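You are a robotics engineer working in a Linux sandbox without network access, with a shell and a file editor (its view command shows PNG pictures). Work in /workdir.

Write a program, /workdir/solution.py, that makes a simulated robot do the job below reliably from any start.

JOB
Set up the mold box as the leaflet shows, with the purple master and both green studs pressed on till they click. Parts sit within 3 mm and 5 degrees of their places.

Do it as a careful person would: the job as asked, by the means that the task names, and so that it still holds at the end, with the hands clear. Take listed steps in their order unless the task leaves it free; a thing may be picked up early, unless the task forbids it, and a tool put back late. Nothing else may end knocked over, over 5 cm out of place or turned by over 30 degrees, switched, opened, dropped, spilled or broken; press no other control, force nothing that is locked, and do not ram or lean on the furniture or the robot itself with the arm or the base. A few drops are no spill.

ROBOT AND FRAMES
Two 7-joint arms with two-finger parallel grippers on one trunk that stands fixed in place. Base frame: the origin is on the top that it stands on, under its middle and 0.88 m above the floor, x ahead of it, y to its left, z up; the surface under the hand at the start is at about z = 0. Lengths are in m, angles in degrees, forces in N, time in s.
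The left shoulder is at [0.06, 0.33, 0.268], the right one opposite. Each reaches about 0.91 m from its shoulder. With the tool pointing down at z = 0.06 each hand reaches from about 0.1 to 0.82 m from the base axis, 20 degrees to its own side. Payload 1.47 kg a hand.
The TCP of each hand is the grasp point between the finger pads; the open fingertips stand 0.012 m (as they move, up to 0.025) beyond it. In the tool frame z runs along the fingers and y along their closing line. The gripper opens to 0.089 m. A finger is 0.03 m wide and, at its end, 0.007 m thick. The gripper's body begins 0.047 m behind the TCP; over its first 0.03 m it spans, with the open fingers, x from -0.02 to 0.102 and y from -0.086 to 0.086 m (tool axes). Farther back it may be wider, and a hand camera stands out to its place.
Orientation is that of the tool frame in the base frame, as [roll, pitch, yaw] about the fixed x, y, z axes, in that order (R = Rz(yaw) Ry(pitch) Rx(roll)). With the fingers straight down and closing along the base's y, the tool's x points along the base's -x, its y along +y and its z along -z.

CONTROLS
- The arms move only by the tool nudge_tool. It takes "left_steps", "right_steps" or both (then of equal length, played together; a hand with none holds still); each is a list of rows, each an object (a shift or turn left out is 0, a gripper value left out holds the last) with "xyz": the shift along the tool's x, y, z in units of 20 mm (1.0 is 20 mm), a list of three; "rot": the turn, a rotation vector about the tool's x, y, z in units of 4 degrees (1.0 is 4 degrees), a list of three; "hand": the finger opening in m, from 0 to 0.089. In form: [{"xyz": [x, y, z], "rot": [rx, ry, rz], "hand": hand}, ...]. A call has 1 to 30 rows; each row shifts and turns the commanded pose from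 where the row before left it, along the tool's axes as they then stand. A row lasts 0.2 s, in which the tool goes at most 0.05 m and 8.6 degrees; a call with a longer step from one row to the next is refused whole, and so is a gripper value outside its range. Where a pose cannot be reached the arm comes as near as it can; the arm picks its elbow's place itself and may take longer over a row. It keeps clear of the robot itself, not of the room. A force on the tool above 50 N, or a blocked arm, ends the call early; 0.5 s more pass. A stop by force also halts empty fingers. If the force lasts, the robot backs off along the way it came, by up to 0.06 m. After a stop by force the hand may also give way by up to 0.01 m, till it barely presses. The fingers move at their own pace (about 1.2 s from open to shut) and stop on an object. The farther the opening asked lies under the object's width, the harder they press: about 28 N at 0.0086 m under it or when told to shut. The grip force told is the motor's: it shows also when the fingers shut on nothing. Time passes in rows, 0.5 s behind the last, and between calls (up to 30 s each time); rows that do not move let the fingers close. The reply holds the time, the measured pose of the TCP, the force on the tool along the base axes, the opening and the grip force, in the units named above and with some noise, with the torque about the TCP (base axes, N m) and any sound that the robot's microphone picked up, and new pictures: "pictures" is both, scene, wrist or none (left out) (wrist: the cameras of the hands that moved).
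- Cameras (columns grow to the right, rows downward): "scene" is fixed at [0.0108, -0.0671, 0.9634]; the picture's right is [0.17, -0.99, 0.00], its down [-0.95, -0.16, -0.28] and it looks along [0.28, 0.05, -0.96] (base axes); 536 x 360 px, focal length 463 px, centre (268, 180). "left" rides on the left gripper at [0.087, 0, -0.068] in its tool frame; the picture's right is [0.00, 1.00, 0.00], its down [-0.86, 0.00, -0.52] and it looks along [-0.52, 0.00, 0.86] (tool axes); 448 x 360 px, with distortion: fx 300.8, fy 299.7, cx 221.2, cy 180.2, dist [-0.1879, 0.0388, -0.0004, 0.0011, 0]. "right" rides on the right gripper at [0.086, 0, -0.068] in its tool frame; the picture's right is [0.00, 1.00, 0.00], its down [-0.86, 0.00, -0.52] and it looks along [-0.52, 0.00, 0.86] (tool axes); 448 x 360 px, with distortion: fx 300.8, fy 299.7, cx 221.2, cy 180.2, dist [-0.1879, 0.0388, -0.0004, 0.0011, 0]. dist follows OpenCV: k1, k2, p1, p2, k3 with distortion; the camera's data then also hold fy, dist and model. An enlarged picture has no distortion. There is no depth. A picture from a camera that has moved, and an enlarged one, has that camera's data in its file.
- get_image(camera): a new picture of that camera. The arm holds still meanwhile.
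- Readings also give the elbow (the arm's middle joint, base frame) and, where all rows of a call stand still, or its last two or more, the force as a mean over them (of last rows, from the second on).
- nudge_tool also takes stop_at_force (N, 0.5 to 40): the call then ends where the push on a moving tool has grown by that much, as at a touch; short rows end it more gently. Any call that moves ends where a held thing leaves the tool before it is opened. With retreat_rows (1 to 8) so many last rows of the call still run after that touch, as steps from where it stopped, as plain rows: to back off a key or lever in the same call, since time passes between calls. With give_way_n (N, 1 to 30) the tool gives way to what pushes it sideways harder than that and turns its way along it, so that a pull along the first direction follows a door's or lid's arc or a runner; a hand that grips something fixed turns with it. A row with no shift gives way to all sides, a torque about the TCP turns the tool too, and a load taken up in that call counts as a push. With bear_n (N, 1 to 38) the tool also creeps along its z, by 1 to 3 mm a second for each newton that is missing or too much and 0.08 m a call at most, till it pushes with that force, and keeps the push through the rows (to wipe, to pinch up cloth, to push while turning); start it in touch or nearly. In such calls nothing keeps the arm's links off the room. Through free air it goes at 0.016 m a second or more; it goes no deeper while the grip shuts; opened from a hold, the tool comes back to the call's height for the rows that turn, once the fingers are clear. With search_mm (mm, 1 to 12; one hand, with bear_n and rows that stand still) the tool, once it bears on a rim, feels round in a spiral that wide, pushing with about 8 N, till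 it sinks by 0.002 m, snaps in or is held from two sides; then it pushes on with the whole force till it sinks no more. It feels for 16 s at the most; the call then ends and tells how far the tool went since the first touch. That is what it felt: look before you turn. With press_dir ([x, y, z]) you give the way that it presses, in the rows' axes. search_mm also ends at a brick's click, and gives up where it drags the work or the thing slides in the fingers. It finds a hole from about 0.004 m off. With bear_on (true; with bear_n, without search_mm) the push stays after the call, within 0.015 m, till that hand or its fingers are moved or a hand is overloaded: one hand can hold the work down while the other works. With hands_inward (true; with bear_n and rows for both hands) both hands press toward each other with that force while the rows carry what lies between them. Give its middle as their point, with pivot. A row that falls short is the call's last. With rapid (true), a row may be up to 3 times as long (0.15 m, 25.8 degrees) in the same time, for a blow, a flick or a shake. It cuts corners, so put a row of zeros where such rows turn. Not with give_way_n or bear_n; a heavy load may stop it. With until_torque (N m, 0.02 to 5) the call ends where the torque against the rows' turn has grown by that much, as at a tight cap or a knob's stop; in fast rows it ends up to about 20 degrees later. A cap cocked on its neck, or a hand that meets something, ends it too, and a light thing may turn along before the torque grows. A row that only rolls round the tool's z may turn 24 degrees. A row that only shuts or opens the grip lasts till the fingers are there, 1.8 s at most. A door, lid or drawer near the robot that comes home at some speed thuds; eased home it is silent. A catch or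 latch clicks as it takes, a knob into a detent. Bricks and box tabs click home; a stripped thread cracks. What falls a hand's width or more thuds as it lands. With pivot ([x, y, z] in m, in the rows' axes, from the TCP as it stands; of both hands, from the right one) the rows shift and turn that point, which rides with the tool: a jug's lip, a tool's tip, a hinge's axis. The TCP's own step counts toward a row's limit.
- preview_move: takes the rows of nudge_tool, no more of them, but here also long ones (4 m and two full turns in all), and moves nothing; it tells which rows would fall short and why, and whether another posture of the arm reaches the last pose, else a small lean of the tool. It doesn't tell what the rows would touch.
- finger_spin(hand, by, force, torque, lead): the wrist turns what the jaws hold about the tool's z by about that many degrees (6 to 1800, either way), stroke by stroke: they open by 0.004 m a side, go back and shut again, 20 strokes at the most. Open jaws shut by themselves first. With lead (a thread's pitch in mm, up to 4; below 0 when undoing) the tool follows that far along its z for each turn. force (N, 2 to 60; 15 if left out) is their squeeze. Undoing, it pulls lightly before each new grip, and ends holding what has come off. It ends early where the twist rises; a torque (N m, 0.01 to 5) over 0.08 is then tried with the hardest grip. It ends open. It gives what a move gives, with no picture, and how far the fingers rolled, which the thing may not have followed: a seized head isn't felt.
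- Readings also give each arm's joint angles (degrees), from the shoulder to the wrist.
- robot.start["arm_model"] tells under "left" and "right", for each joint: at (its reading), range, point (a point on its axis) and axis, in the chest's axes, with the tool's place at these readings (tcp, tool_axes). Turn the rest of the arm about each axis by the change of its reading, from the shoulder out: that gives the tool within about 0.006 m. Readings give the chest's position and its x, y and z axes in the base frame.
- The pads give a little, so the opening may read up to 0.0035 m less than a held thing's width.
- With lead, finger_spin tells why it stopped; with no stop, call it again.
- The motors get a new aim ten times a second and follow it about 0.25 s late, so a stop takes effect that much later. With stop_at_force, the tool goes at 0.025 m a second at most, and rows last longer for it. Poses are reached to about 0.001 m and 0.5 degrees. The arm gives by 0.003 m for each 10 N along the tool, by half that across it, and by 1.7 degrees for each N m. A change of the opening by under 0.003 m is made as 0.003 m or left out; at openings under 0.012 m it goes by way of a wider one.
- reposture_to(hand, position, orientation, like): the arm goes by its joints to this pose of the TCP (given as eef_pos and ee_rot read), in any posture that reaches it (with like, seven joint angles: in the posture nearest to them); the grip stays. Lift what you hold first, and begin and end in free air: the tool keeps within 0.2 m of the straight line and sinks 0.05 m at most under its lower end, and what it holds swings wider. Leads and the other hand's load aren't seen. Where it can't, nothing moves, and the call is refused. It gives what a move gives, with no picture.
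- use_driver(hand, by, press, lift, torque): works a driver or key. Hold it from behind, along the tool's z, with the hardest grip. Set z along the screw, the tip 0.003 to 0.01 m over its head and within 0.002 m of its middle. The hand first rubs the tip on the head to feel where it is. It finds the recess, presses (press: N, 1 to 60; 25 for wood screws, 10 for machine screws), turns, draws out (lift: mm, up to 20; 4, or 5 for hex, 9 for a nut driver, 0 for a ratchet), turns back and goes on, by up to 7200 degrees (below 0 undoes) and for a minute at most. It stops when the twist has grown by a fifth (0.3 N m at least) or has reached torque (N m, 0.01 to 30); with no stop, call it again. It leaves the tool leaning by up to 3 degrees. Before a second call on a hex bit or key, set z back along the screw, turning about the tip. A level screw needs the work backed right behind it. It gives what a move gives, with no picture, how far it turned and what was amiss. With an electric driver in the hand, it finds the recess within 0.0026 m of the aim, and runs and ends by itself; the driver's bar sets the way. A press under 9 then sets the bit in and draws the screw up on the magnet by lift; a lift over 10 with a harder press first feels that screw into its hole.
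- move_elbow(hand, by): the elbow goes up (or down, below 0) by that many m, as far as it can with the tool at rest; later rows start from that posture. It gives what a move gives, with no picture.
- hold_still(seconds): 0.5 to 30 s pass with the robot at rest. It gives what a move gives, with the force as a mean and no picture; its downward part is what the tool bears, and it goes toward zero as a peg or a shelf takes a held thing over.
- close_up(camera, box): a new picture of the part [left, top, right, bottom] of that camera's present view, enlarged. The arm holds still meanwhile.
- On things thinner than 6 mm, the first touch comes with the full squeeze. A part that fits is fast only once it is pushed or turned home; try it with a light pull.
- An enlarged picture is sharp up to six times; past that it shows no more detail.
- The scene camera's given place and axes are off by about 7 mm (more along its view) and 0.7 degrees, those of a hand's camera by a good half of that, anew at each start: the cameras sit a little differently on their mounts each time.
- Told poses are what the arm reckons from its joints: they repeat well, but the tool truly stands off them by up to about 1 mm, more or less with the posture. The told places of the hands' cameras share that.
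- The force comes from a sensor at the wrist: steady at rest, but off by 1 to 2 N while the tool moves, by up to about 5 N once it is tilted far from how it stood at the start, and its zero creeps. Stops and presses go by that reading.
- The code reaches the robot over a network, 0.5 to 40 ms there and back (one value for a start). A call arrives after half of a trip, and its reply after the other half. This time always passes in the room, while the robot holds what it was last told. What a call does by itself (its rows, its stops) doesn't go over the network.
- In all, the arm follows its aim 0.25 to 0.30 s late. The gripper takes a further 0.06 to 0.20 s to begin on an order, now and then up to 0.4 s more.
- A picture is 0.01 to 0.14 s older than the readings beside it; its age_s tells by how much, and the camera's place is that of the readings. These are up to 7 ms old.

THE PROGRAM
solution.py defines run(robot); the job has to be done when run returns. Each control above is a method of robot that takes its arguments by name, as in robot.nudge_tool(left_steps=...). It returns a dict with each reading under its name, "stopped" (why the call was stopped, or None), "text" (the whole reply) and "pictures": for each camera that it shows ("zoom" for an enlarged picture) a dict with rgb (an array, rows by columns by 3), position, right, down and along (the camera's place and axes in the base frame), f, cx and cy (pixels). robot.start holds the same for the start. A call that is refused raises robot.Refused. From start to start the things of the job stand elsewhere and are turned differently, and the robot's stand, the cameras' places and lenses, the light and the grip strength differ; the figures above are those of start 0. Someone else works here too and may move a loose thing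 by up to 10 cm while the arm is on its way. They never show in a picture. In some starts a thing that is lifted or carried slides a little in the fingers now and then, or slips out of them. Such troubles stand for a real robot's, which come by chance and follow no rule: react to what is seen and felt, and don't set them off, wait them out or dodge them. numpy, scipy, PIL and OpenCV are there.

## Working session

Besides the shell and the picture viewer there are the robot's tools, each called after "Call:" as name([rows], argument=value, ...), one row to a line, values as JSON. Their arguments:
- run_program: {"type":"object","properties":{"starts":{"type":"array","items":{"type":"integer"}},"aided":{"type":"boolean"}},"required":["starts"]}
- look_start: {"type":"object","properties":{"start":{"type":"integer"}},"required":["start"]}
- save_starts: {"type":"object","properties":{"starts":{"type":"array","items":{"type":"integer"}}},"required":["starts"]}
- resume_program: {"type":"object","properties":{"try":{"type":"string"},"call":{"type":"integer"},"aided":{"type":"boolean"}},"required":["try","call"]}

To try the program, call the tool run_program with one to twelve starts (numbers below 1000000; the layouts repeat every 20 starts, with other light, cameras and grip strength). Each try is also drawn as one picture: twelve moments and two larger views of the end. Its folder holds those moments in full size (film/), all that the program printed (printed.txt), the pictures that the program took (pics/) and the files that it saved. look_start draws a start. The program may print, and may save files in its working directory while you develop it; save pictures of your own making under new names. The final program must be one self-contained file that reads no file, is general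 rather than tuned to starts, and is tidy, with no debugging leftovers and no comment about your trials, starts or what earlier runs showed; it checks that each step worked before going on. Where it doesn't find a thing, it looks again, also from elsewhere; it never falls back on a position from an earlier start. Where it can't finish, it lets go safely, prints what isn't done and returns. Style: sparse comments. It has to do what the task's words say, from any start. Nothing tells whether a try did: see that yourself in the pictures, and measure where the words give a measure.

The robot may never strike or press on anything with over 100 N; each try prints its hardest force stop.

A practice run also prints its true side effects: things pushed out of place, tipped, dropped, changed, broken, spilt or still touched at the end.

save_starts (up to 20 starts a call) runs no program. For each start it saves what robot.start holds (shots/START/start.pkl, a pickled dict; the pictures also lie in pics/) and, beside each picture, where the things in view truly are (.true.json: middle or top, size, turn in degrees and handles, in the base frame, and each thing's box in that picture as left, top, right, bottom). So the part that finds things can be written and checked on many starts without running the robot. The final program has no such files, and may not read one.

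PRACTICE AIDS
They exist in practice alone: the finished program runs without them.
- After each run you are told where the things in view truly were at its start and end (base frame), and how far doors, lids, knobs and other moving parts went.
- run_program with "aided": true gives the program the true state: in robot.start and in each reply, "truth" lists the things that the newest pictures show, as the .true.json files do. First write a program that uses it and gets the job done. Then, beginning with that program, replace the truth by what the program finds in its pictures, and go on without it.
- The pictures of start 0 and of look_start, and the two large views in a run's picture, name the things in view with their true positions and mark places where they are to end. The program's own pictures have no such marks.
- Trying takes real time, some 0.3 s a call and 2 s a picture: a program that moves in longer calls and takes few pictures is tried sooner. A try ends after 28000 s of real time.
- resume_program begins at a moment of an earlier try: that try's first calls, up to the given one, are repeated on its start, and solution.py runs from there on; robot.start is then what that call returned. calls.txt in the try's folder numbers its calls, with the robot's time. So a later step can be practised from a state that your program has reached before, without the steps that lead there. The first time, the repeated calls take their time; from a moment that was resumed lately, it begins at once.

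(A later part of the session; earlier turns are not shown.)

View /workdir/runs/041_start128/film.png

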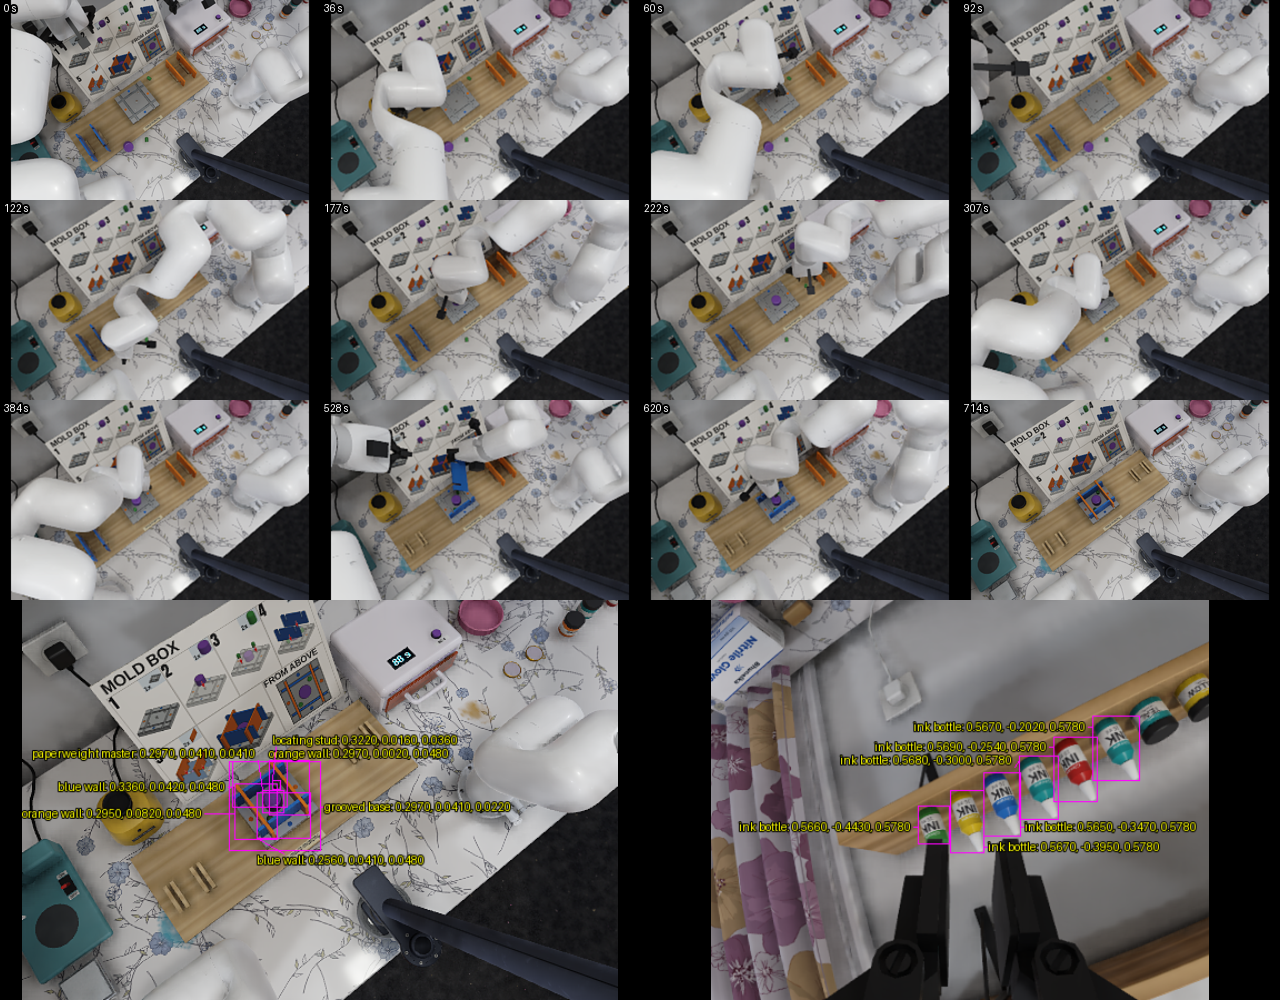

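```bash
cd /workdir/runs; grep -v "hardest press" 041_start128/log.txt | grep -A32 "#270" | cut -c1-180; grep -B6 -A6 "met something" 041_start131/log.txt | cut -c1-200; grep REFUSED 041_start138/log.txt | cut -c1-400; grep -B3 -A3 "Setback" 041_start132/log.txt | cut -c1-200
```

```text
      #270 nudge_tool ['stopped in row 6 (right hand): the held thing left the tool; the commanded pose is now the measured one']
Setback: the blue wall slipped out of the fingers
  inspect 0.19 left blue [0.2586 0.2589 0.024 ] tilt 90 az 1 | no truth
Setback: out of reach
  refine 0.48 n36 blue [0.2607 0.2939 0.036 ] tilt 0 az 3 | no truth
  refine 0.16 n35 blue [0.2606 0.2952 0.036 ] tilt 0 az -1 | no truth
  picked #303 right head -1 w 0.006 in_hand [0.0005 0.     0.0278] q [67. 41.  8. 70. -5. 70. 76.]
  base True [0.2973 0.0413 0.0264] -179.5 0.03 [4] no truth
  HELD blue not in view 0.006
      #311 touch 3 at [-0.   0.7  7.1]
      #314 touch 7 at [ 0.1 -0.   5. ]
  let go #314 [0.2574 0.0405 0.0753] part [0.2574 0.0409 0.0475] head 90 q [ 50.   6.  12. 138.  -2.  36. -27.]
STEP #315 advance ['blue'] t=496 cpu=30
  inspect 0.47 right blue [0.26   0.2599 0.024 ] tilt 90 az 1 | no truth
  refine 1.01 n48 blue [0.26   0.2597 0.024 ] tilt 90 az 1 | no truth
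  picked #330 right head 1 w 0.054 in_hand [-0.0482 -0.      0.0015] q [ 64.  36.  10.  87. -24.  56.  84.]
  handed over #341 left 0.006
      #349 touch 2.5 at [-0.6  0.4 30.5]
  let go #349 [0.2654 0.1713 0.0657] part [0.2612 0.1713 0.0365] head 0 q [-28. -32.  66. 159.  44.  56.  -0.]
STEP #351 advance ['blue'] t=561 cpu=32
  refine 0.24 n48 blue [0.2565 0.0393 0.0481] tilt 0 az -90 | no truth
  seated True drift 1.0 [4] blue [0.2562 0.0393 0.0481] tilt 0 az -90 | no truth
  refine 0.03 n48 blue [0.2628 0.1705 0.036 ] tilt 0 az 180 | no truth
  refine 0.19 n48 blue [0.2628 0.1707 0.036 ] tilt 0 az -180 | no truth
      #365 nudge_tool ['stopped in row 8 (left hand): the held thing left the tool; the commanded pose is now the measured one']
Setback: the blue wall slipped out of the fingers
  refine 0.20 n48 blue [0.2564 0.0397 0.0484] tilt 0 az -90 | no truth
  seated True drift 0.1 [4] blue [0.2564 0.0397 0.0484] tilt 0 az -90 | no truth
  refine 0.05 n48 blue [0.2711 0.1685 0.036 ] tilt 0 az 179 | no truth
  refine 0.51 n48 blue [0.2711 0.1696 0.036 ] tilt 0 az 180 | no truth
  picked #388 right head 180 w 0.006 in_hand [-0.      0.      0.0277] q [  39.   20.   32.  106.  -12.   57. -104.]
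  base True [0.2975 0.0416 0.027 ] -179.6 0.01 [2] no truth
  HELD blue not in view 0.006
    shade 0.94
  inspect 0.17 left master [ 0.1914 -0.0097  0.023 ] tilt 0 az -14 | no truth
  refine 0.51 n48 master [ 0.1916 -0.01    0.023 ] tilt 0 az -14 | no truth
      #67 touch 5 at [-0.3 -0.3 13.8]
      #69 touch 5 at [-0.  -0.3 13.5]
      #71 touch 5 at [ 0.1 -0.4 13.3]
Setback: the fingers met something at the master
    shade 1.00
    shade 1.01
  inspect 0.21 left master [0.1991 0.031  0.023 ] tilt 0 az -162 | no truth
  refine 0.10 n48 master [0.1986 0.0311 0.023 ] tilt 0 az -162 | no truth
  picked #88 left head 150 w 0.0382 in_hand [-0.0002 -0.      0.0223] q [  64.  -19.    1.  153.    1.   46. -145.]
  base True [0.3025 0.0011 0.027 ] -93.9 0.02 [3] no truth
      #148 REFUSED reposture_to was refused: it found no way there; nothing moved {'hand': 'right', 'position': [0.161, 0.239, 0.125], 'orientation': [-180.0, -11.0, -149.942], 'like': [57.194, 34.82, 25.471, 88.668, -6.428, 66.649, -127.69]} from [37.6, 10.0, 18.0, 85.6, -4.8, 77.9, -135.0] [0.3942, 0.112, 0.3586]
      #153 REFUSED reposture_to was refused: it found no way there; nothing moved {'hand': 'right', 'position': [0.162, 0.238, 0.125], 'orientation': [180.0, -11.0, -134.942], 'like': [39.399, 47.165, 54.507, 84.827, -30.579, 75.32, -128.076]} from [39.3, 36.0, 37.8, 82.2, -30.6, 79.8, -61.2] [0.3274, 0.1853, 0.1732]
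      #154 REFUSED reposture_to was refused: it found no way there; nothing moved {'hand': 'right', 'position': [0.162, 0.24, 0.125], 'orientation': [180.0, -16.0, -149.942], 'like': [56.278, 38.337, 26.179, 83.39, -4.126, 72.099, -129.572]} from [39.3, 36.0, 37.8, 82.2, -30.6, 79.8, -61.2] [0.3274, 0.1853, 0.1732]
      #155 REFUSED reposture_to was refused: it found no way there; nothing moved {'hand': 'right', 'position': [0.163, 0.239, 0.125], 'orientation': [180.0, -16.0, -134.942], 'like': [44.579, 47.965, 48.104, 78.422, -23.704, 79.969, -132.663]} from [39.3, 36.0, 37.8, 82.2, -30.6, 79.8, -61.2] [0.3274, 0.1853, 0.1732]
      #156 REFUSED reposture_to was refused: it found no way there; nothing moved {'hand': 'right', 'position': [0.163, 0.239, 0.125], 'orientation': [180.0, 16.0, 45.058], 'like': [50.577, 43.849, 37.823, 78.854, -15.801, 78.009, 42.856]} from [39.3, 36.0, 37.8, 82.2, -30.6, 79.8, -61.2] [0.3274, 0.1853, 0.1732]
    shade 0.88
  inspect 1.05 right stud [ 0.2802 -0.266   0.0201] tilt 24 az 145 | no truth
  refine 1.50 n31 stud [ 0.2812 -0.2657  0.0201] tilt 24 az 145 | no truth
Setback: the stud is not where it was
  inspect 1.13 right stud [ 0.2794 -0.2655  0.0174] tilt 114 az 165 | no truth
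  picked #163 right head 90 w 0.02 in_hand [ 0.0016 -0.      0.0195] q [-10. -49.  30. 171.  27.  57. -94.]
      #168 touch 2.5 at [ 0.2  0.2 31.4]
```

```bash
cd /workdir/dev; ls; wc -l src/*; cat build.sh; cat ed.py; cat brief.sh
```

```text
brief.sh
build.sh
cal1.pkl
cal1.py
carve.py
carve2.py
carve3.py
collect.py
data.py
e.py
e1.py
e2.py
e3.py
ed.py
endcheck.py
exp_common.py
fake.py
fk.py
kin0.py
lib0.py
main.py
mk.sh
mont.py
off.py
probe.py
rect.py
rj.py
sim.py
src
src_019
src_020
src_023
src_028
src_030
src_035
src_038
src_040
src_041
t1.py
t10.py
t11.py
t12.py
t13.py
t14.py
t15.py
t16.py
t17.py
t18.py
t19.py
t2.py
t20.py
t21.py
t22.py
t23.py
t24.py
t25.py
t26.py
t27.py
t28.py
t29.py
t3.py
t30.py
t31.py
t4.py
t5.py
t6.py
t7.py
t8.py
t9.py
tail.py
truth.py
vw.py
x_drop.py
x_gap.py
x_res.py
x_tmp.py
x_wrist.py
  271 src/1_geometry.py
  290 src/2_arm.py
  315 src/3_vision.py
  383 src/4_bench.py
  478 src/5_job.py
 1737 total
#!/bin/bash
cd /workdir/dev
cat src/*.py > main.py
if [ "$1" = final ]; then cp main.py ../solution.py; else cat main.py tail.py $1 > ../solution.py; fi
python3 -m pyflakes main.py 2>/dev/null; python3 -c "import ast;ast.parse(open('/workdir/solution.py').read())"; wc -l main.py
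G,A,V,B,J=['/workdir/dev/src/'+x for x in ('1_geometry.py','2_arm.py','3_vision.py','4_bench.py','5_job.py')]
def sub(f,a,b):
    s=open(f).read(); assert s.count(a)==1,(f,a,s.count(a)); open(f,'w').write(s.replace(a,b))
def between(f,a,b,new):
    s=open(f).read(); i=s.index(a); j=s.index(b,i+1) if b else len(s); open(f,'w').write(s[:i]+new+s[j:])
#!/bin/bash
for d in /workdir/runs/$1*; do echo "== $(basename $d)"; grep -E "Setback|seated False|not sit|Not done|Traceback|handed|SHOW|stopped in|touch 8" $d/log.txt | grep -v -E "stopped in row.*force|since the first touch" | cut -c1-${2:-150}; echo "   refused $(grep -c REFUSED $d/log.txt) picks $(grep -c picked $d/log.txt) wall-touches $(grep -c 'touch 7' $d/log.txt)"; done
```

```bash
cd /workdir/dev; cat src/5_job.py
```

```text
class Job(Bench):
    """Handles the parts."""

    def finger_room(self, part, T, width, solids, least):
        """The merit and the opening of a grasp at T, if the hand has at least so much room there."""
        if all(np.abs(T[:3, :3] - R).max() > 0.1 for R in part.failed_grasps):
            lowest = min(carry(T, (x, y, tip_reach(width)))[2] for x in (-0.015, 0.015) for y in (-width / 2, width / 2))
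            near = [s for s in solids if s[0][2, 3] + np.abs(s[0][2, :3]) @ s[1] > lowest - 0.001]
            for spare, needed in ((0.018, 0.004), (0.011, 0.003), (0.006, least)):
                opening = min(0.089, width + spare)
                gap = sphere_gap(near, np.vstack([BODY_SPHERES + (0, 0, 0, 0.003), finger_spheres(opening)]), T)
                if gap > needed:
                    return np.interp(gap, (0, 0.003, 0.006), (-2, 0.5, 1)) + 30 * spare, opening
        return -np.inf, None

    def grasps(self, part, ways, least=0.002):
        """The best clear grasp for each direction, as (merit, tool pose, width, opening).

        A way is (heading, tilt, where along the tool's x the part is to sit, bonus)."""
        corners, bottom, solids, best = carry(part.T, OUTLINES[part.kind]), part.bottom, self.obstacles(part), {}
        tips = TIP_HEIGHT[part.kind] + np.array([0, 0.0025, 0.004, 0.005, 0.006] if part.kind == 'stud' and not least else [0])
        for heading, tilt, offset, bonus in ways:
            width = np.ptp(corners @ turn('z', heading)[:, 1])
            centred = tool_at(part.p, heading, tilt, (offset, 0, tip_reach(width)))
            corner = min(carry(centred, (x, 0, tip_reach(width)))[2] for x in (-0.015, 0.015))
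            for tip in tips:
                T = moved(centred, (0, 0, bottom + max(tip - part.p[2], 0.002 - corner)))
                hold = pad_hold(carry(np.linalg.inv(T), corners), width) if part.kind == 'stud' else 1
                if hold < -0.0015:
                    break
                merit, opening = self.finger_room(part, T, width, solids, least)
                merit += bonus - abs(tilt) / 15 - 600 * max(0, 0.004 - hold) - 1500 * max(0, 0.0005 - hold)
                if merit > best.get((heading, tilt), [-np.inf])[0]:
                    best[heading, tilt] = merit, T, width, opening
                if opening:
                    break
        return list(best.values())

    def stray_grasps(self, part):
        """Clear grasps on a wall in any pose, by its faces or by its long edges."""
        solids, found = self.obstacles(part), []
        for axis, sign, pitch, along in itertools.product((1, 2), (1, -1), (0, -15, 15, -30, 30), (0.05, 0.04, 0.022, 0)):
            y, width = sign * part.T[:3, axis], 2 * HALF[part.kind][axis]
            if abs(y[2]) > 0.75:
                continue
            down = (y[2] * y - (0, 0, 1)) / math.sqrt(1 - y[2] ** 2)
            R = np.c_[np.cross(y, down), y, down] @ turn('y', pitch)
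            point = part.p + along * part.T[:3, 0] * np.sign(part.T[:3, 0] @ R[:, 0])
            for rank, deep in enumerate((-0.003, -0.012) if axis == 1 else (0.008, 0.004, 0.001)):
                T = pose(point - R[:, 2] * (tip_reach(width) - deep), R)
                merit, opening = self.finger_room(part, T, width, solids, 0)
                if opening:
                    merit += 15 * min(along, 0.08 - along) * (1 if axis == 2 else -1) + (axis == 1 and part.T[2, 2] > 0)
                    found.append((merit - 0.25 * rank - angle_between(R[:, 2], (0, 0, -1)) / 30, T, width, opening))
                    break
        return found

    def straddle(self, T, shifts):
        """Brings the open fingers to T; where a fingertip lands on something, it tries a little to the side."""
        arm = self.arm
        for shift in shifts:
            goal = T @ pose((shift, 0, 0))
            if shift:
                arm.slide(at_height(goal, arm.aim[2, 3] + 0.004), 0.003, stop=5)
            if not arm.slide(goal, 0.005, stop=5) or arm.pose[2, 3] < goal[2, 3] + 0.002:
                return True
        return False

    def pick(self, part, grasps):
        name, wall = NAMES[part.kind], part.kind in WALLS
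        hover = max(0.125, part.bottom + (0.15 if wall else 0.07))

        def path(T):
            back = T @ pose((0, 0, -0.04)) if wall else moved(T, (0, 0, 0.04))
            return [at_height(back, max(hover, back[2, 3] + 0.02)), back, T]

        part.tries += 1
        _, T, width, opening = grasps[self.reach([(path(T), merit) for merit, T, _, _ in grasps])]
        arm, before = self.arm, part.T
        arm.grip(opening)
        hidden = sight_gap(carry(arm.pose, CAMERA), part.p[None], self.things(part))[0] < 0.003
        # Seen end on, a wall hardly shows its place along its length.
        if not hidden and self.refine(part, 1e-5 if wall else 0.01) > (5.5 if wall else 1.2 + 0.3 * self.setbacks):
            self.lose(part)
        above, back, T = path(T if wall and not part.upright else part.T @ np.linalg.inv(before) @ T)
        arm.go(moved(above, (0, 0, -0.01)))
        part.failed_grasps.append(T[:3, :3])
        if arm.slide(back, 0.005, stop=5) or not self.straddle(T, (0,) if wall else (0, 0.002, -0.002)):
            raise Setback(f'the fingers met something at the {name}')
        arm.grip(0)
        if not 2 * min(HALF[part.kind]) - 0.003 < arm.opening < width + (0.008 if part.astray else 0.0035):
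            arm.grip(opening)
            raise Setback(f'the fingers missed the {name}')
        part.failed_grasps, part.tries = [], 0
        arm.held, arm.in_hand = part, between_pads(part.kind, np.linalg.inv(arm.pose) @ part.T, arm.opening)
        if wall and 3 < tilt_of(part.T) < 45:
            # Drawn out along its slots, it leaves behind a wall that it crosses.
            arm.slide(moved(arm.aim, 0.03 * part.T[:3, 2]), 0.003)
        self.lift(arm)

    def let_go(self, spare):
        arm = self.arm
        arm.held.T = arm.pose @ arm.in_hand
        arm.held = None
        arm.grip(min(0.089, arm.opening + spare))

    def above(self, T):
        """The tool pose straight over T from which the hand and its load clear everything on the board."""
        spheres = self.arm.tool_spheres()
        lowest = np.min(carry(T, spheres[:, :3])[:, 2] - spheres[:, 3])
        return moved(T, (0, 0, max(0.02, CLUTTER_TOP + 0.012 - lowest)))

    def set_down(self, places, tilts, roll=0):
        """Puts the held part down at the best of some (point, heading, bonus), with the tool tilted."""
        arm, options = self.arm, []
        part = arm.held
        for (point, heading, bonus), (tilt, extra) in itertools.product(places, tilts):
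            T = tool_at(point, heading, tilt, arm.in_hand[:3, 3]) @ pose(R=turn('x', roll))
            T = moved(T, (0, 0, point[2] - Part(part.kind, T @ arm.in_hand).bottom))
            options.append(([self.above(T), T], bonus + extra))
        T = options[self.reach(options, [arm])][0][1]
        if not arm.slide(moved(T, (0, 0, 0.012)), 0.005, stop=5) and not arm.slide(moved(T, (0, 0, -0.03)), 0.001, stop=2.5):
            raise Setback(f'nothing bore the {NAMES[part.kind]}')
        self.let_go(0.016)
        part.T = settled(Part(part.kind, T @ arm.in_hand))
        self.lift(arm)

    def free_spots(self, part, count=4):
        """The clearest places on the board, each with its merit; a wall is to lie across the board."""
        grid = np.array([(x, y, BOARD_TOP) for x in np.arange(-0.06, 0.041, 0.02) for y in np.arange(-0.16, 0.161, 0.01)])
        length = np.outer(np.linspace(-1, 1, 5), (0.045 * (part.kind in WALLS), 0, 0))
        gap = distance(self.things(part) + self.room(), carry(self.board, grid[:, None] + length) + (0, 0, 0.01)).min(1)
        gap = np.minimum(gap, BOARD_HALF[0] - np.abs(grid[:, 0]) - length.max() / 2)
        spots = carry(self.board, grid)
        merit = np.minimum(gap, 0.055) / 0.02 - 2 * np.linalg.norm(spots - part.p, axis=1)
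        best = []
        for i in np.argsort(-merit):
            if len(best) < count and all(np.linalg.norm(spots[i] - spot) > 0.03 for spot, _ in best):
                best.append((spots[i], merit[i]))
        return best

    def put_aside(self):
        """Puts the held part on a clear place: a wall level, the master or a stud with its top toward the robot."""
        arm = self.arm
        spots = self.free_spots(arm.held)
        if arm.held.kind in WALLS:
            pitch = wrap(math.degrees(math.atan2(arm.in_hand[2, 0], arm.in_hand[0, 0])), 180)
            # Held by its faces and not right way up, it is laid flat.
            topple = arm.opening < BY_FACES and arm.in_hand[2, 2] > -0.7
            self.set_down([(spot, heading, merit) for spot, merit in spots for heading in (0, 180)],
                          [(pitch, 0), (0, -9)] if abs(pitch) < 46 else [(0, 0)], 20 * topple)
        else:
            heading = 180 + azimuth(arm.in_hand[:3, 2])
            self.set_down([(spot, heading + d, merit - abs(d) / 200) for spot, merit in spots
                           for d in (0, -45, 45, -90, 90, 180)], [(0, 0)])

    def relocate(self, part):
        """Moves a part to a clear place, by any grasp that there is room for; a wall is stood up there."""
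        if part.kind in WALLS:
            self.pick(part, self.stray_grasps(part))
            if self.arm.opening > BY_FACES:
                self.hand_over()
        else:
            def askew(d):
                # Held aslant or by its round end, a lying stud may be squeezed out.
                return abs(wrap(d, 90)) / 8 + 3.5 * (part.kind == 'stud' and abs(wrap(d, 180)) > 45)

            toward, lying = azimuth(part.T[:3, 2]), abs(tilt_of(part.T) - 90) < 60
            square = azimuth(self.board[:3, 0]) - toward + np.arange(0, 360, 90)
            self.pick(part, self.grasps(part, [
                (toward + d, tilt, offset, -lying * askew(d) - 40 * abs(offset))
                for d in [*range(0, 360, 15), -7, 7, 173, 187, *square] for tilt in (0, 7, 11, -16, 16, -30, 30, 40)
                for offset in np.arange(-0.018, 0.0121, 0.0015)], 0))
        self.put_aside()

    def turn_up(self, part):
        """Turns a stud or the master toward upright."""
        tilt, toward = tilt_of(part.T), azimuth(part.T[:3, 2])
        self.pick(part, self.grasps(part, [(toward + d, 0, offset, 60 * offset) for offset in (-0.005, -0.008)
                                           for d in (range(0, 360, 15) if tilt > 170 else [0])]))
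        if part.kind == 'stud' and abs(tilt - 90) < 20:
            # The seated master is the one support that leaves room for a nearly level hand.
            top = self.base[:3, 3] + (0, 0, 2 * HALF['master'][2])
            self.set_down([(top + turn('z', h) @ (0.003, 0, 0), h, 0) for h in range(0, 360, 20)], [(75, 0), (68, -0.5)])
            part.T = pose(top + (0, 0, HALF['stud'][2]))
        else:
            self.set_down([(spot, h, merit) for spot, merit in self.free_spots(part) for h in range(0, 360, 45)],
                          [(65, 0), (56, -0.3)])

    def hand_over(self):
        """Passes a wall that is held by its long edges to the other hand, which takes it by its faces."""
        giver, taker, part = self.arm, self.arm.other, self.arm.held
        holding = np.linalg.inv(giver.in_hand)
        away = -np.sign(giver.in_hand[0, 0])
        along = carry(holding, (0, 0, tip_reach(giver.opening)))[0] + 0.051 * away
        grasp = tool_at((along, 0, 0.005), 90 - 90 * away, -12, (0, 0, tip_reach(0.006)))
        meetings = [pose((x, 0, 0.22), turn('xz', (roll, yaw)))
                    for x in (0.25, 0.31) for roll in (-35, 35, -55, 55) for yaw in range(0, 360, 30)]
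        postures, merit = giver.postures([[T @ holding] for T in meetings], self.airspace(), taker.REST)
        paths = [[T @ grasp @ pose((0, 0, -0.06)), T @ grasp] for T in meetings]
        fit = np.flatnonzero(np.isfinite(merit))
        merit[fit] += [taker.postures([paths[i]], self.airspace(), postures[i])[1][0] for i in fit]
        best = merit.argmax()
        if not np.isfinite(merit[best]):
            raise Setback('there is no room for the hands to meet')
        giver.travel(postures[best], self.airspace(), meetings[best] @ holding)
        self.reach([(paths[best], 0)], [taker])
        taker.grip(0.028)
        taker.go(giver.pose @ giver.in_hand @ grasp, 0.005, stop=5)
        taker.grip(0)
        if abs(taker.opening - 2 * HALF[part.kind][1]) > 0.003:
            taker.grip(0.028)
            taker.slide(paths[best][0])
            raise Setback('the hands did not meet')
        giver.held, taker.held, taker.in_hand = None, part, np.linalg.inv(grasp)
        giver.grip(0.075)
        giver.slide(giver.aim @ pose((0, 0, -0.06)))

    def hover_over_base(self, targets, bonus=lambda choice: 0):
        """Takes the hand over the best of the paths `targets()`, measures the base from there and gives that path."""
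        for _ in range(4):
            self.need_base()
            paths = targets()
            hovers = [self.above(path[0]) if self.arm.held else at_height(path[0], 0.125) for path in paths]
            choice = self.reach([([hover, *path], bonus(i)) for i, (hover, path) in enumerate(zip(hovers, paths))])
            if self.measure_base():
                path = targets()[choice]
                self.arm.go(at_height(path[0], self.arm.aim[2, 3] - 0.004), 0.005, stop=4)
                return path
        raise Setback('the base does not stay in its place')

    def centre_base(self):
        """Draws an overhanging base onto the board, so that it cannot tip under a push."""
        self.need_base()
        local = carry(np.linalg.inv(self.board), self.base[:3, 3])[:2]
        need = np.clip(local, 0.049 - BOARD_HALF, BOARD_HALF - 0.049) - local
        if np.linalg.norm(need) < 0.009:
            return
        shift = self.board[:3, :2] @ need
        goal = solid(moved(self.base, shift), (BASE_HALF, BASE_HALF, BASE_HEIGHT))
        for part in self.loose('master') + self.loose('stud'):
            if sphere_gap([goal], part.spheres(part.T)) < 0.015:
                self.inspect(part)
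                with contextlib.suppress(Unreachable):
                    self.relocate(part)
        if self.arm.held:
            raise Setback('there is no room to put things aside')
        width, tip = (0.038, 0.014) if self.seated('master') else (0.008, 0.002)

        def paths():
            grasps = [tool_at(self.base[:3, 3] + (0, 0, tip + tip_reach(width)), azimuth(shift) + d)
                      for d in (90, -90, 60, -60, 120, -120)]
            return [[T, moved(T, shift)] for T in grasps]

        start, end = self.hover_over_base(paths, lambda choice: 0.3 * (choice < 2))
        arm = self.arm
        arm.grip(width + 0.012)
        arm.go(start, 0.005, stop=5)
        arm.grip(0)
        if abs(arm.opening - width) < 0.003:
            arm.slide(end, 0.003, stop=15)
            self.place_base(moved(self.base, arm.pose[:3, 3] - start[:3, 3]))
        arm.grip(width + 0.012)
        arm.rise(0.125)
        if not self.measure_base() or np.linalg.norm(self.base[:2, 3] - end[:2, 3]) > 0.01:
            raise Setback('the base did not come along')

    def next_loose(self, kind):
        def sure():
            return [part for part in self.loose(kind) if self.trusted(part)]

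        if not self.search(sure, self.arm.pose[:3, 3]) and not self.loose(kind):
            raise GiveUp(f'no loose {NAMES[kind]} was found')
        return min(sure() or self.loose(kind), key=lambda part: (part.astray, part.tries // 2, np.linalg.norm(part.p - self.base[:3, 3])))

    def take(self, kind, ways):
        """Takes a loose part in one of the `ways(part)`, after standing it up or moving it clear if need be."""
        for _ in range(7):
            part = self.next_loose(kind)
            standing_wall = kind in WALLS and part.upright
            if standing_wall:
                self.face_wall(part)
            if not standing_wall or self.refine(part) > 1.2:
                self.inspect(part)
            if part.astray:
                raise Setback(f'the {NAMES[kind]} does not stand on the board')
            try:
                if part.upright:
                    return self.pick(part, self.grasps(part, ways(part)))
                if tilt_of(part.T) > 45:
                    self.turn_up(part)
                    continue
            except Unreachable:
                if self.arm.held:
                    raise
            self.relocate(part)
        raise Setback(f'the {NAMES[kind]} could not be stood up')

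    def fit_on_pin(self, kind, seat):
        def outward():
            return azimuth(self.base[:3, :3] @ seat[:3, 3])

        def ways(_):
            if kind == 'master':
                return [(h, 0, 0, 0) for h in range(0, 360, 15)]
            return [(h, 0, offset, -abs(wrap(h - outward() - flip)) / 300)
                    for h in range(0, 360, 15) for offset, flip in ((-0.003, 0), (0.003, 180))]

        def paths():
            # A stud is held toward the master, so that the fingers pass beside it.
            headings = range(0, 360, 30) if kind == 'master' else [outward() + 180 * (arm.in_hand[0, 3] > 0)]
            return [[tool_at((self.base @ seat)[:3, 3], heading, 0, arm.in_hand[:3, 3])] for heading in headings]

        self.take(kind, ways)
        arm, part = self.arm, self.arm.held
        T, = self.hover_over_base(paths)
        borne = arm.slide(moved(T, (0, 0, PIN_HEIGHT + 0.005)), 0.005, stop=5)
        borne = borne or arm.slide(moved(T, (0, 0, -0.004)), 0.0015, stop=5)
        for push in (lambda: arm.slide(moved(T, (0, 0, -0.004)), 0.0015, stop=9), arm.feel_for_hole, arm.feel_for_hole):
            if borne and 0.0035 < arm.pose[2, 3] - T[2, 3] < 0.018:
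                push()
        if not borne or arm.pose[2, 3] > T[2, 3] + 0.0035:
            raise Setback(f'the {NAMES[kind]} did not go onto its pin')
        self.let_go(0.009)
        self.press_home(part)
        part.sit(self.base, seat)
        self.measure_base()

    def press_home(self, part):
        """Presses on the top of a part on its pin with shut fingers, until it has clicked."""
        arm = self.arm
        needed = 1 + len(self.seated('master') + self.seated('stud'))
        if self.link.clicks < needed:
            top = (*part.p[:2], self.base[2, 3] + 2 * HALF[part.kind][2])
            T = tool_at(top, azimuth(arm.aim[:3, 0]), 0, (np.sign(arm.in_hand[0, 3]) * 0.004, 0, tip_reach(0)))
            arm.go(moved(T, (0, 0, 0.014)), 0.01)
            arm.grip(0)
            if not arm.slide(moved(T, (0, 0, -0.004)), 0.002, stop=4) or arm.pose[2, 3] > T[2, 3] + 0.005:
                raise Setback(f'the {NAMES[part.kind]} is not on its pin')
        for force, preload in ((20, 0), (38, 0), (38, 0.004), (38, 0.007)):
            if self.link.clicks < needed:
                if preload:
                    arm.slide(moved(arm.aim, (0, 0, -preload)), 0.002)
                arm.slide(moved(arm.aim, (0, 0, -0.03)), 0.001, stop=force)
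        self.lift(arm)
        if self.link.clicks < needed:
            raise Setback(f'the {NAMES[part.kind]} did not click')

    def feel_down(self, T, z):
        """Lowers the held wall at about T until the hand is under z, feeling sideways where it sticks."""
        arm = self.arm
        for step in FEELING:
            goal = moved(T, turn('z', azimuth(T[:3, 0]))[:, :2] @ step)
            arm.slide(at_height(goal, arm.aim[2, 3]), 0.005, stop=8)
            arm.slide(at_height(goal, z - 0.008), 0.002, stop=7)
            if arm.pose[2, 3] < z:
                return True
        return False

    def lower_wall(self, T, seat):
        """Lowers the held wall into its seat, for which the tool's pose is about T."""
        arm, crossing = self.arm, self.arm.held.kind == 'orange'
        depth = 2 * HALF['blue'][2] if crossing else GROOVE_DEPTH
        # A touch beside its place gives the height to reach, however deep the wall hangs in the fingers.
        beside = moved(T, self.base[:3, :3] @ (0.25 * seat[:3, 3] * (1, 1, 0) + 0.01 * crossing * seat[:3, 0]))
        arm.go(at_height(beside, arm.aim[2, 3]), 0.005, stop=4)
        if not (arm.slide(moved(beside, (0, 0, depth + 0.012)), 0.005, stop=4)
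                or arm.slide(moved(beside, (0, 0, depth - 0.007)), 0.003, stop=3)) or arm.pose[2, 3] > T[2, 3] + depth + 0.02:
            return False
        floor = arm.pose[2, 3] - depth
        arm.rise(arm.pose[2, 3] + 0.003)
        if crossing:
            # Aimed at the slots where they are, it then draws the blue walls into line.
            first, second = sorted(self.seated('blue'), key=lambda part: part.seat[0, 3])
            slots = self.base @ seat @ level(0, (first.drift + second.drift) / 2, 0, math.degrees((second.drift - first.drift) / 0.08))
            if not self.feel_down(slots @ np.linalg.inv(self.base @ seat) @ T, floor + 0.02):
                return False
            first.drift = second.drift = 0.0
        return self.feel_down(T, floor + 0.003)

    def fit_wall(self, kind, seat):
        self.take(kind, lambda part: [(azimuth(part.T[:3, 0]) + flip, tilt, 0, 0) for flip in (0, 180) for tilt in (0, -18, 18)])
        arm, part = self.arm, self.arm.held
        T, = self.hover_over_base(lambda: [[self.base @ seat @ level(0, 0, 0, flip) @ np.linalg.inv(arm.in_hand)] for flip in (0, 180)])
        if not self.lower_wall(T, seat):
            raise Setback(f'the {NAMES[kind]} did not go into its groove')
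        self.let_go(0.01)
        part.sit(self.base, seat)

    def missing(self):
        return [(kind, seat) for kind, seat in PLAN if not any(part.seat is seat for part in self.parts)]

    def advance(self):
        """Does the next thing. Tells whether there was nothing left to do."""
        kind, seat = (self.missing() + [(None, None)])[0]
        # A stray wall that could not be taken waits, while it is not in the way and another one stands ready.
        ready = any(not part.astray for part in self.loose(kind))
        strays = [part for part in self.resting() if part.astray and (not ready or not part.tries or self.over_base(part.p, 0.03))]
        if kind in ('master', 'stud'):
            self.centre_base()
            self.fit_on_pin(kind, seat)
        elif kind and strays:
            topmost = max(strays, key=lambda part: part.p[2])
            self.inspect(topmost)
            if topmost.astray:
                self.relocate(topmost)
        elif self.box_is_sound():
            if kind is None:
                return True
            self.fit_wall(kind, seat)
        return False

    def empty_fingers(self, arm, part):
        """After a slip: lets out, low over a clear place, what may have lodged between the fingers."""
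        arm.grip(0)
        if arm.opening > 0.0008:
            poses = [tool_at(spot + (0, 0, 0.004), heading, 0, (0, 0, tip_reach(0.02)))
                     for spot, _ in self.free_spots(part) for heading in range(0, 360, 90)]
            arm.slide(poses[self.reach([([at_height(T, 0.15), T], 0) for T in poses], [arm])], 0.005, stop=4)
            arm.grip(0.025)
        arm.grip(0.05)

    def recover(self, setback):
        where = self.arm.pose[:3, 3]
        if isinstance(setback, Slipped):
            self.parts.remove(setback.part)
            self.empty_fingers(setback.arm, setback.part)
        self.lift(self.arm)
        for arm in self.arms:
            if arm.held:
                self.arm = arm
                self.put_aside()
        if self.surveyed:
            self.search(self.all_known, where)
            with contextlib.suppress(Unreachable):
                self.scan(*carry(np.linalg.inv(self.board), self.base[:3, 3])[:2])

    def attempt(self, step, *arguments):
        setback = None
        for count in range(16):
            try:
                self.setbacks = count
                if setback:
                    self.recover(setback)
                return step(*arguments)
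            except Setback as trouble:
                print('Setback:', trouble)
                setback = trouble
        raise GiveUp('too many setbacks')

    def work(self):
        self.attempt(self.draw_back)
        self.attempt(self.find_board)
        for arm in self.arms:
            self.attempt(self.calibrate, arm)
        self.attempt(self.find_parts)
        if not any(self.attempt(self.advance) for _ in range(24)):
            raise GiveUp('the parts do not stay in their places')

    def withdraw(self):
        for arm in self.arms:
            if arm.held:
                self.arm = arm
                with contextlib.suppress(Setback):
                    self.put_aside()
            with contextlib.suppress(Setback):
                self.park(arm)


def run(robot):
    job = Job(robot)
    try:
        job.work()
        print('The mold box is set up.')
    except GiveUp as reason:
        print(f"Not done, as {reason}. Not in place: {', '.join(NAMES[kind] for kind, _ in job.missing())}.")
    finally:
        job.withdraw()
```

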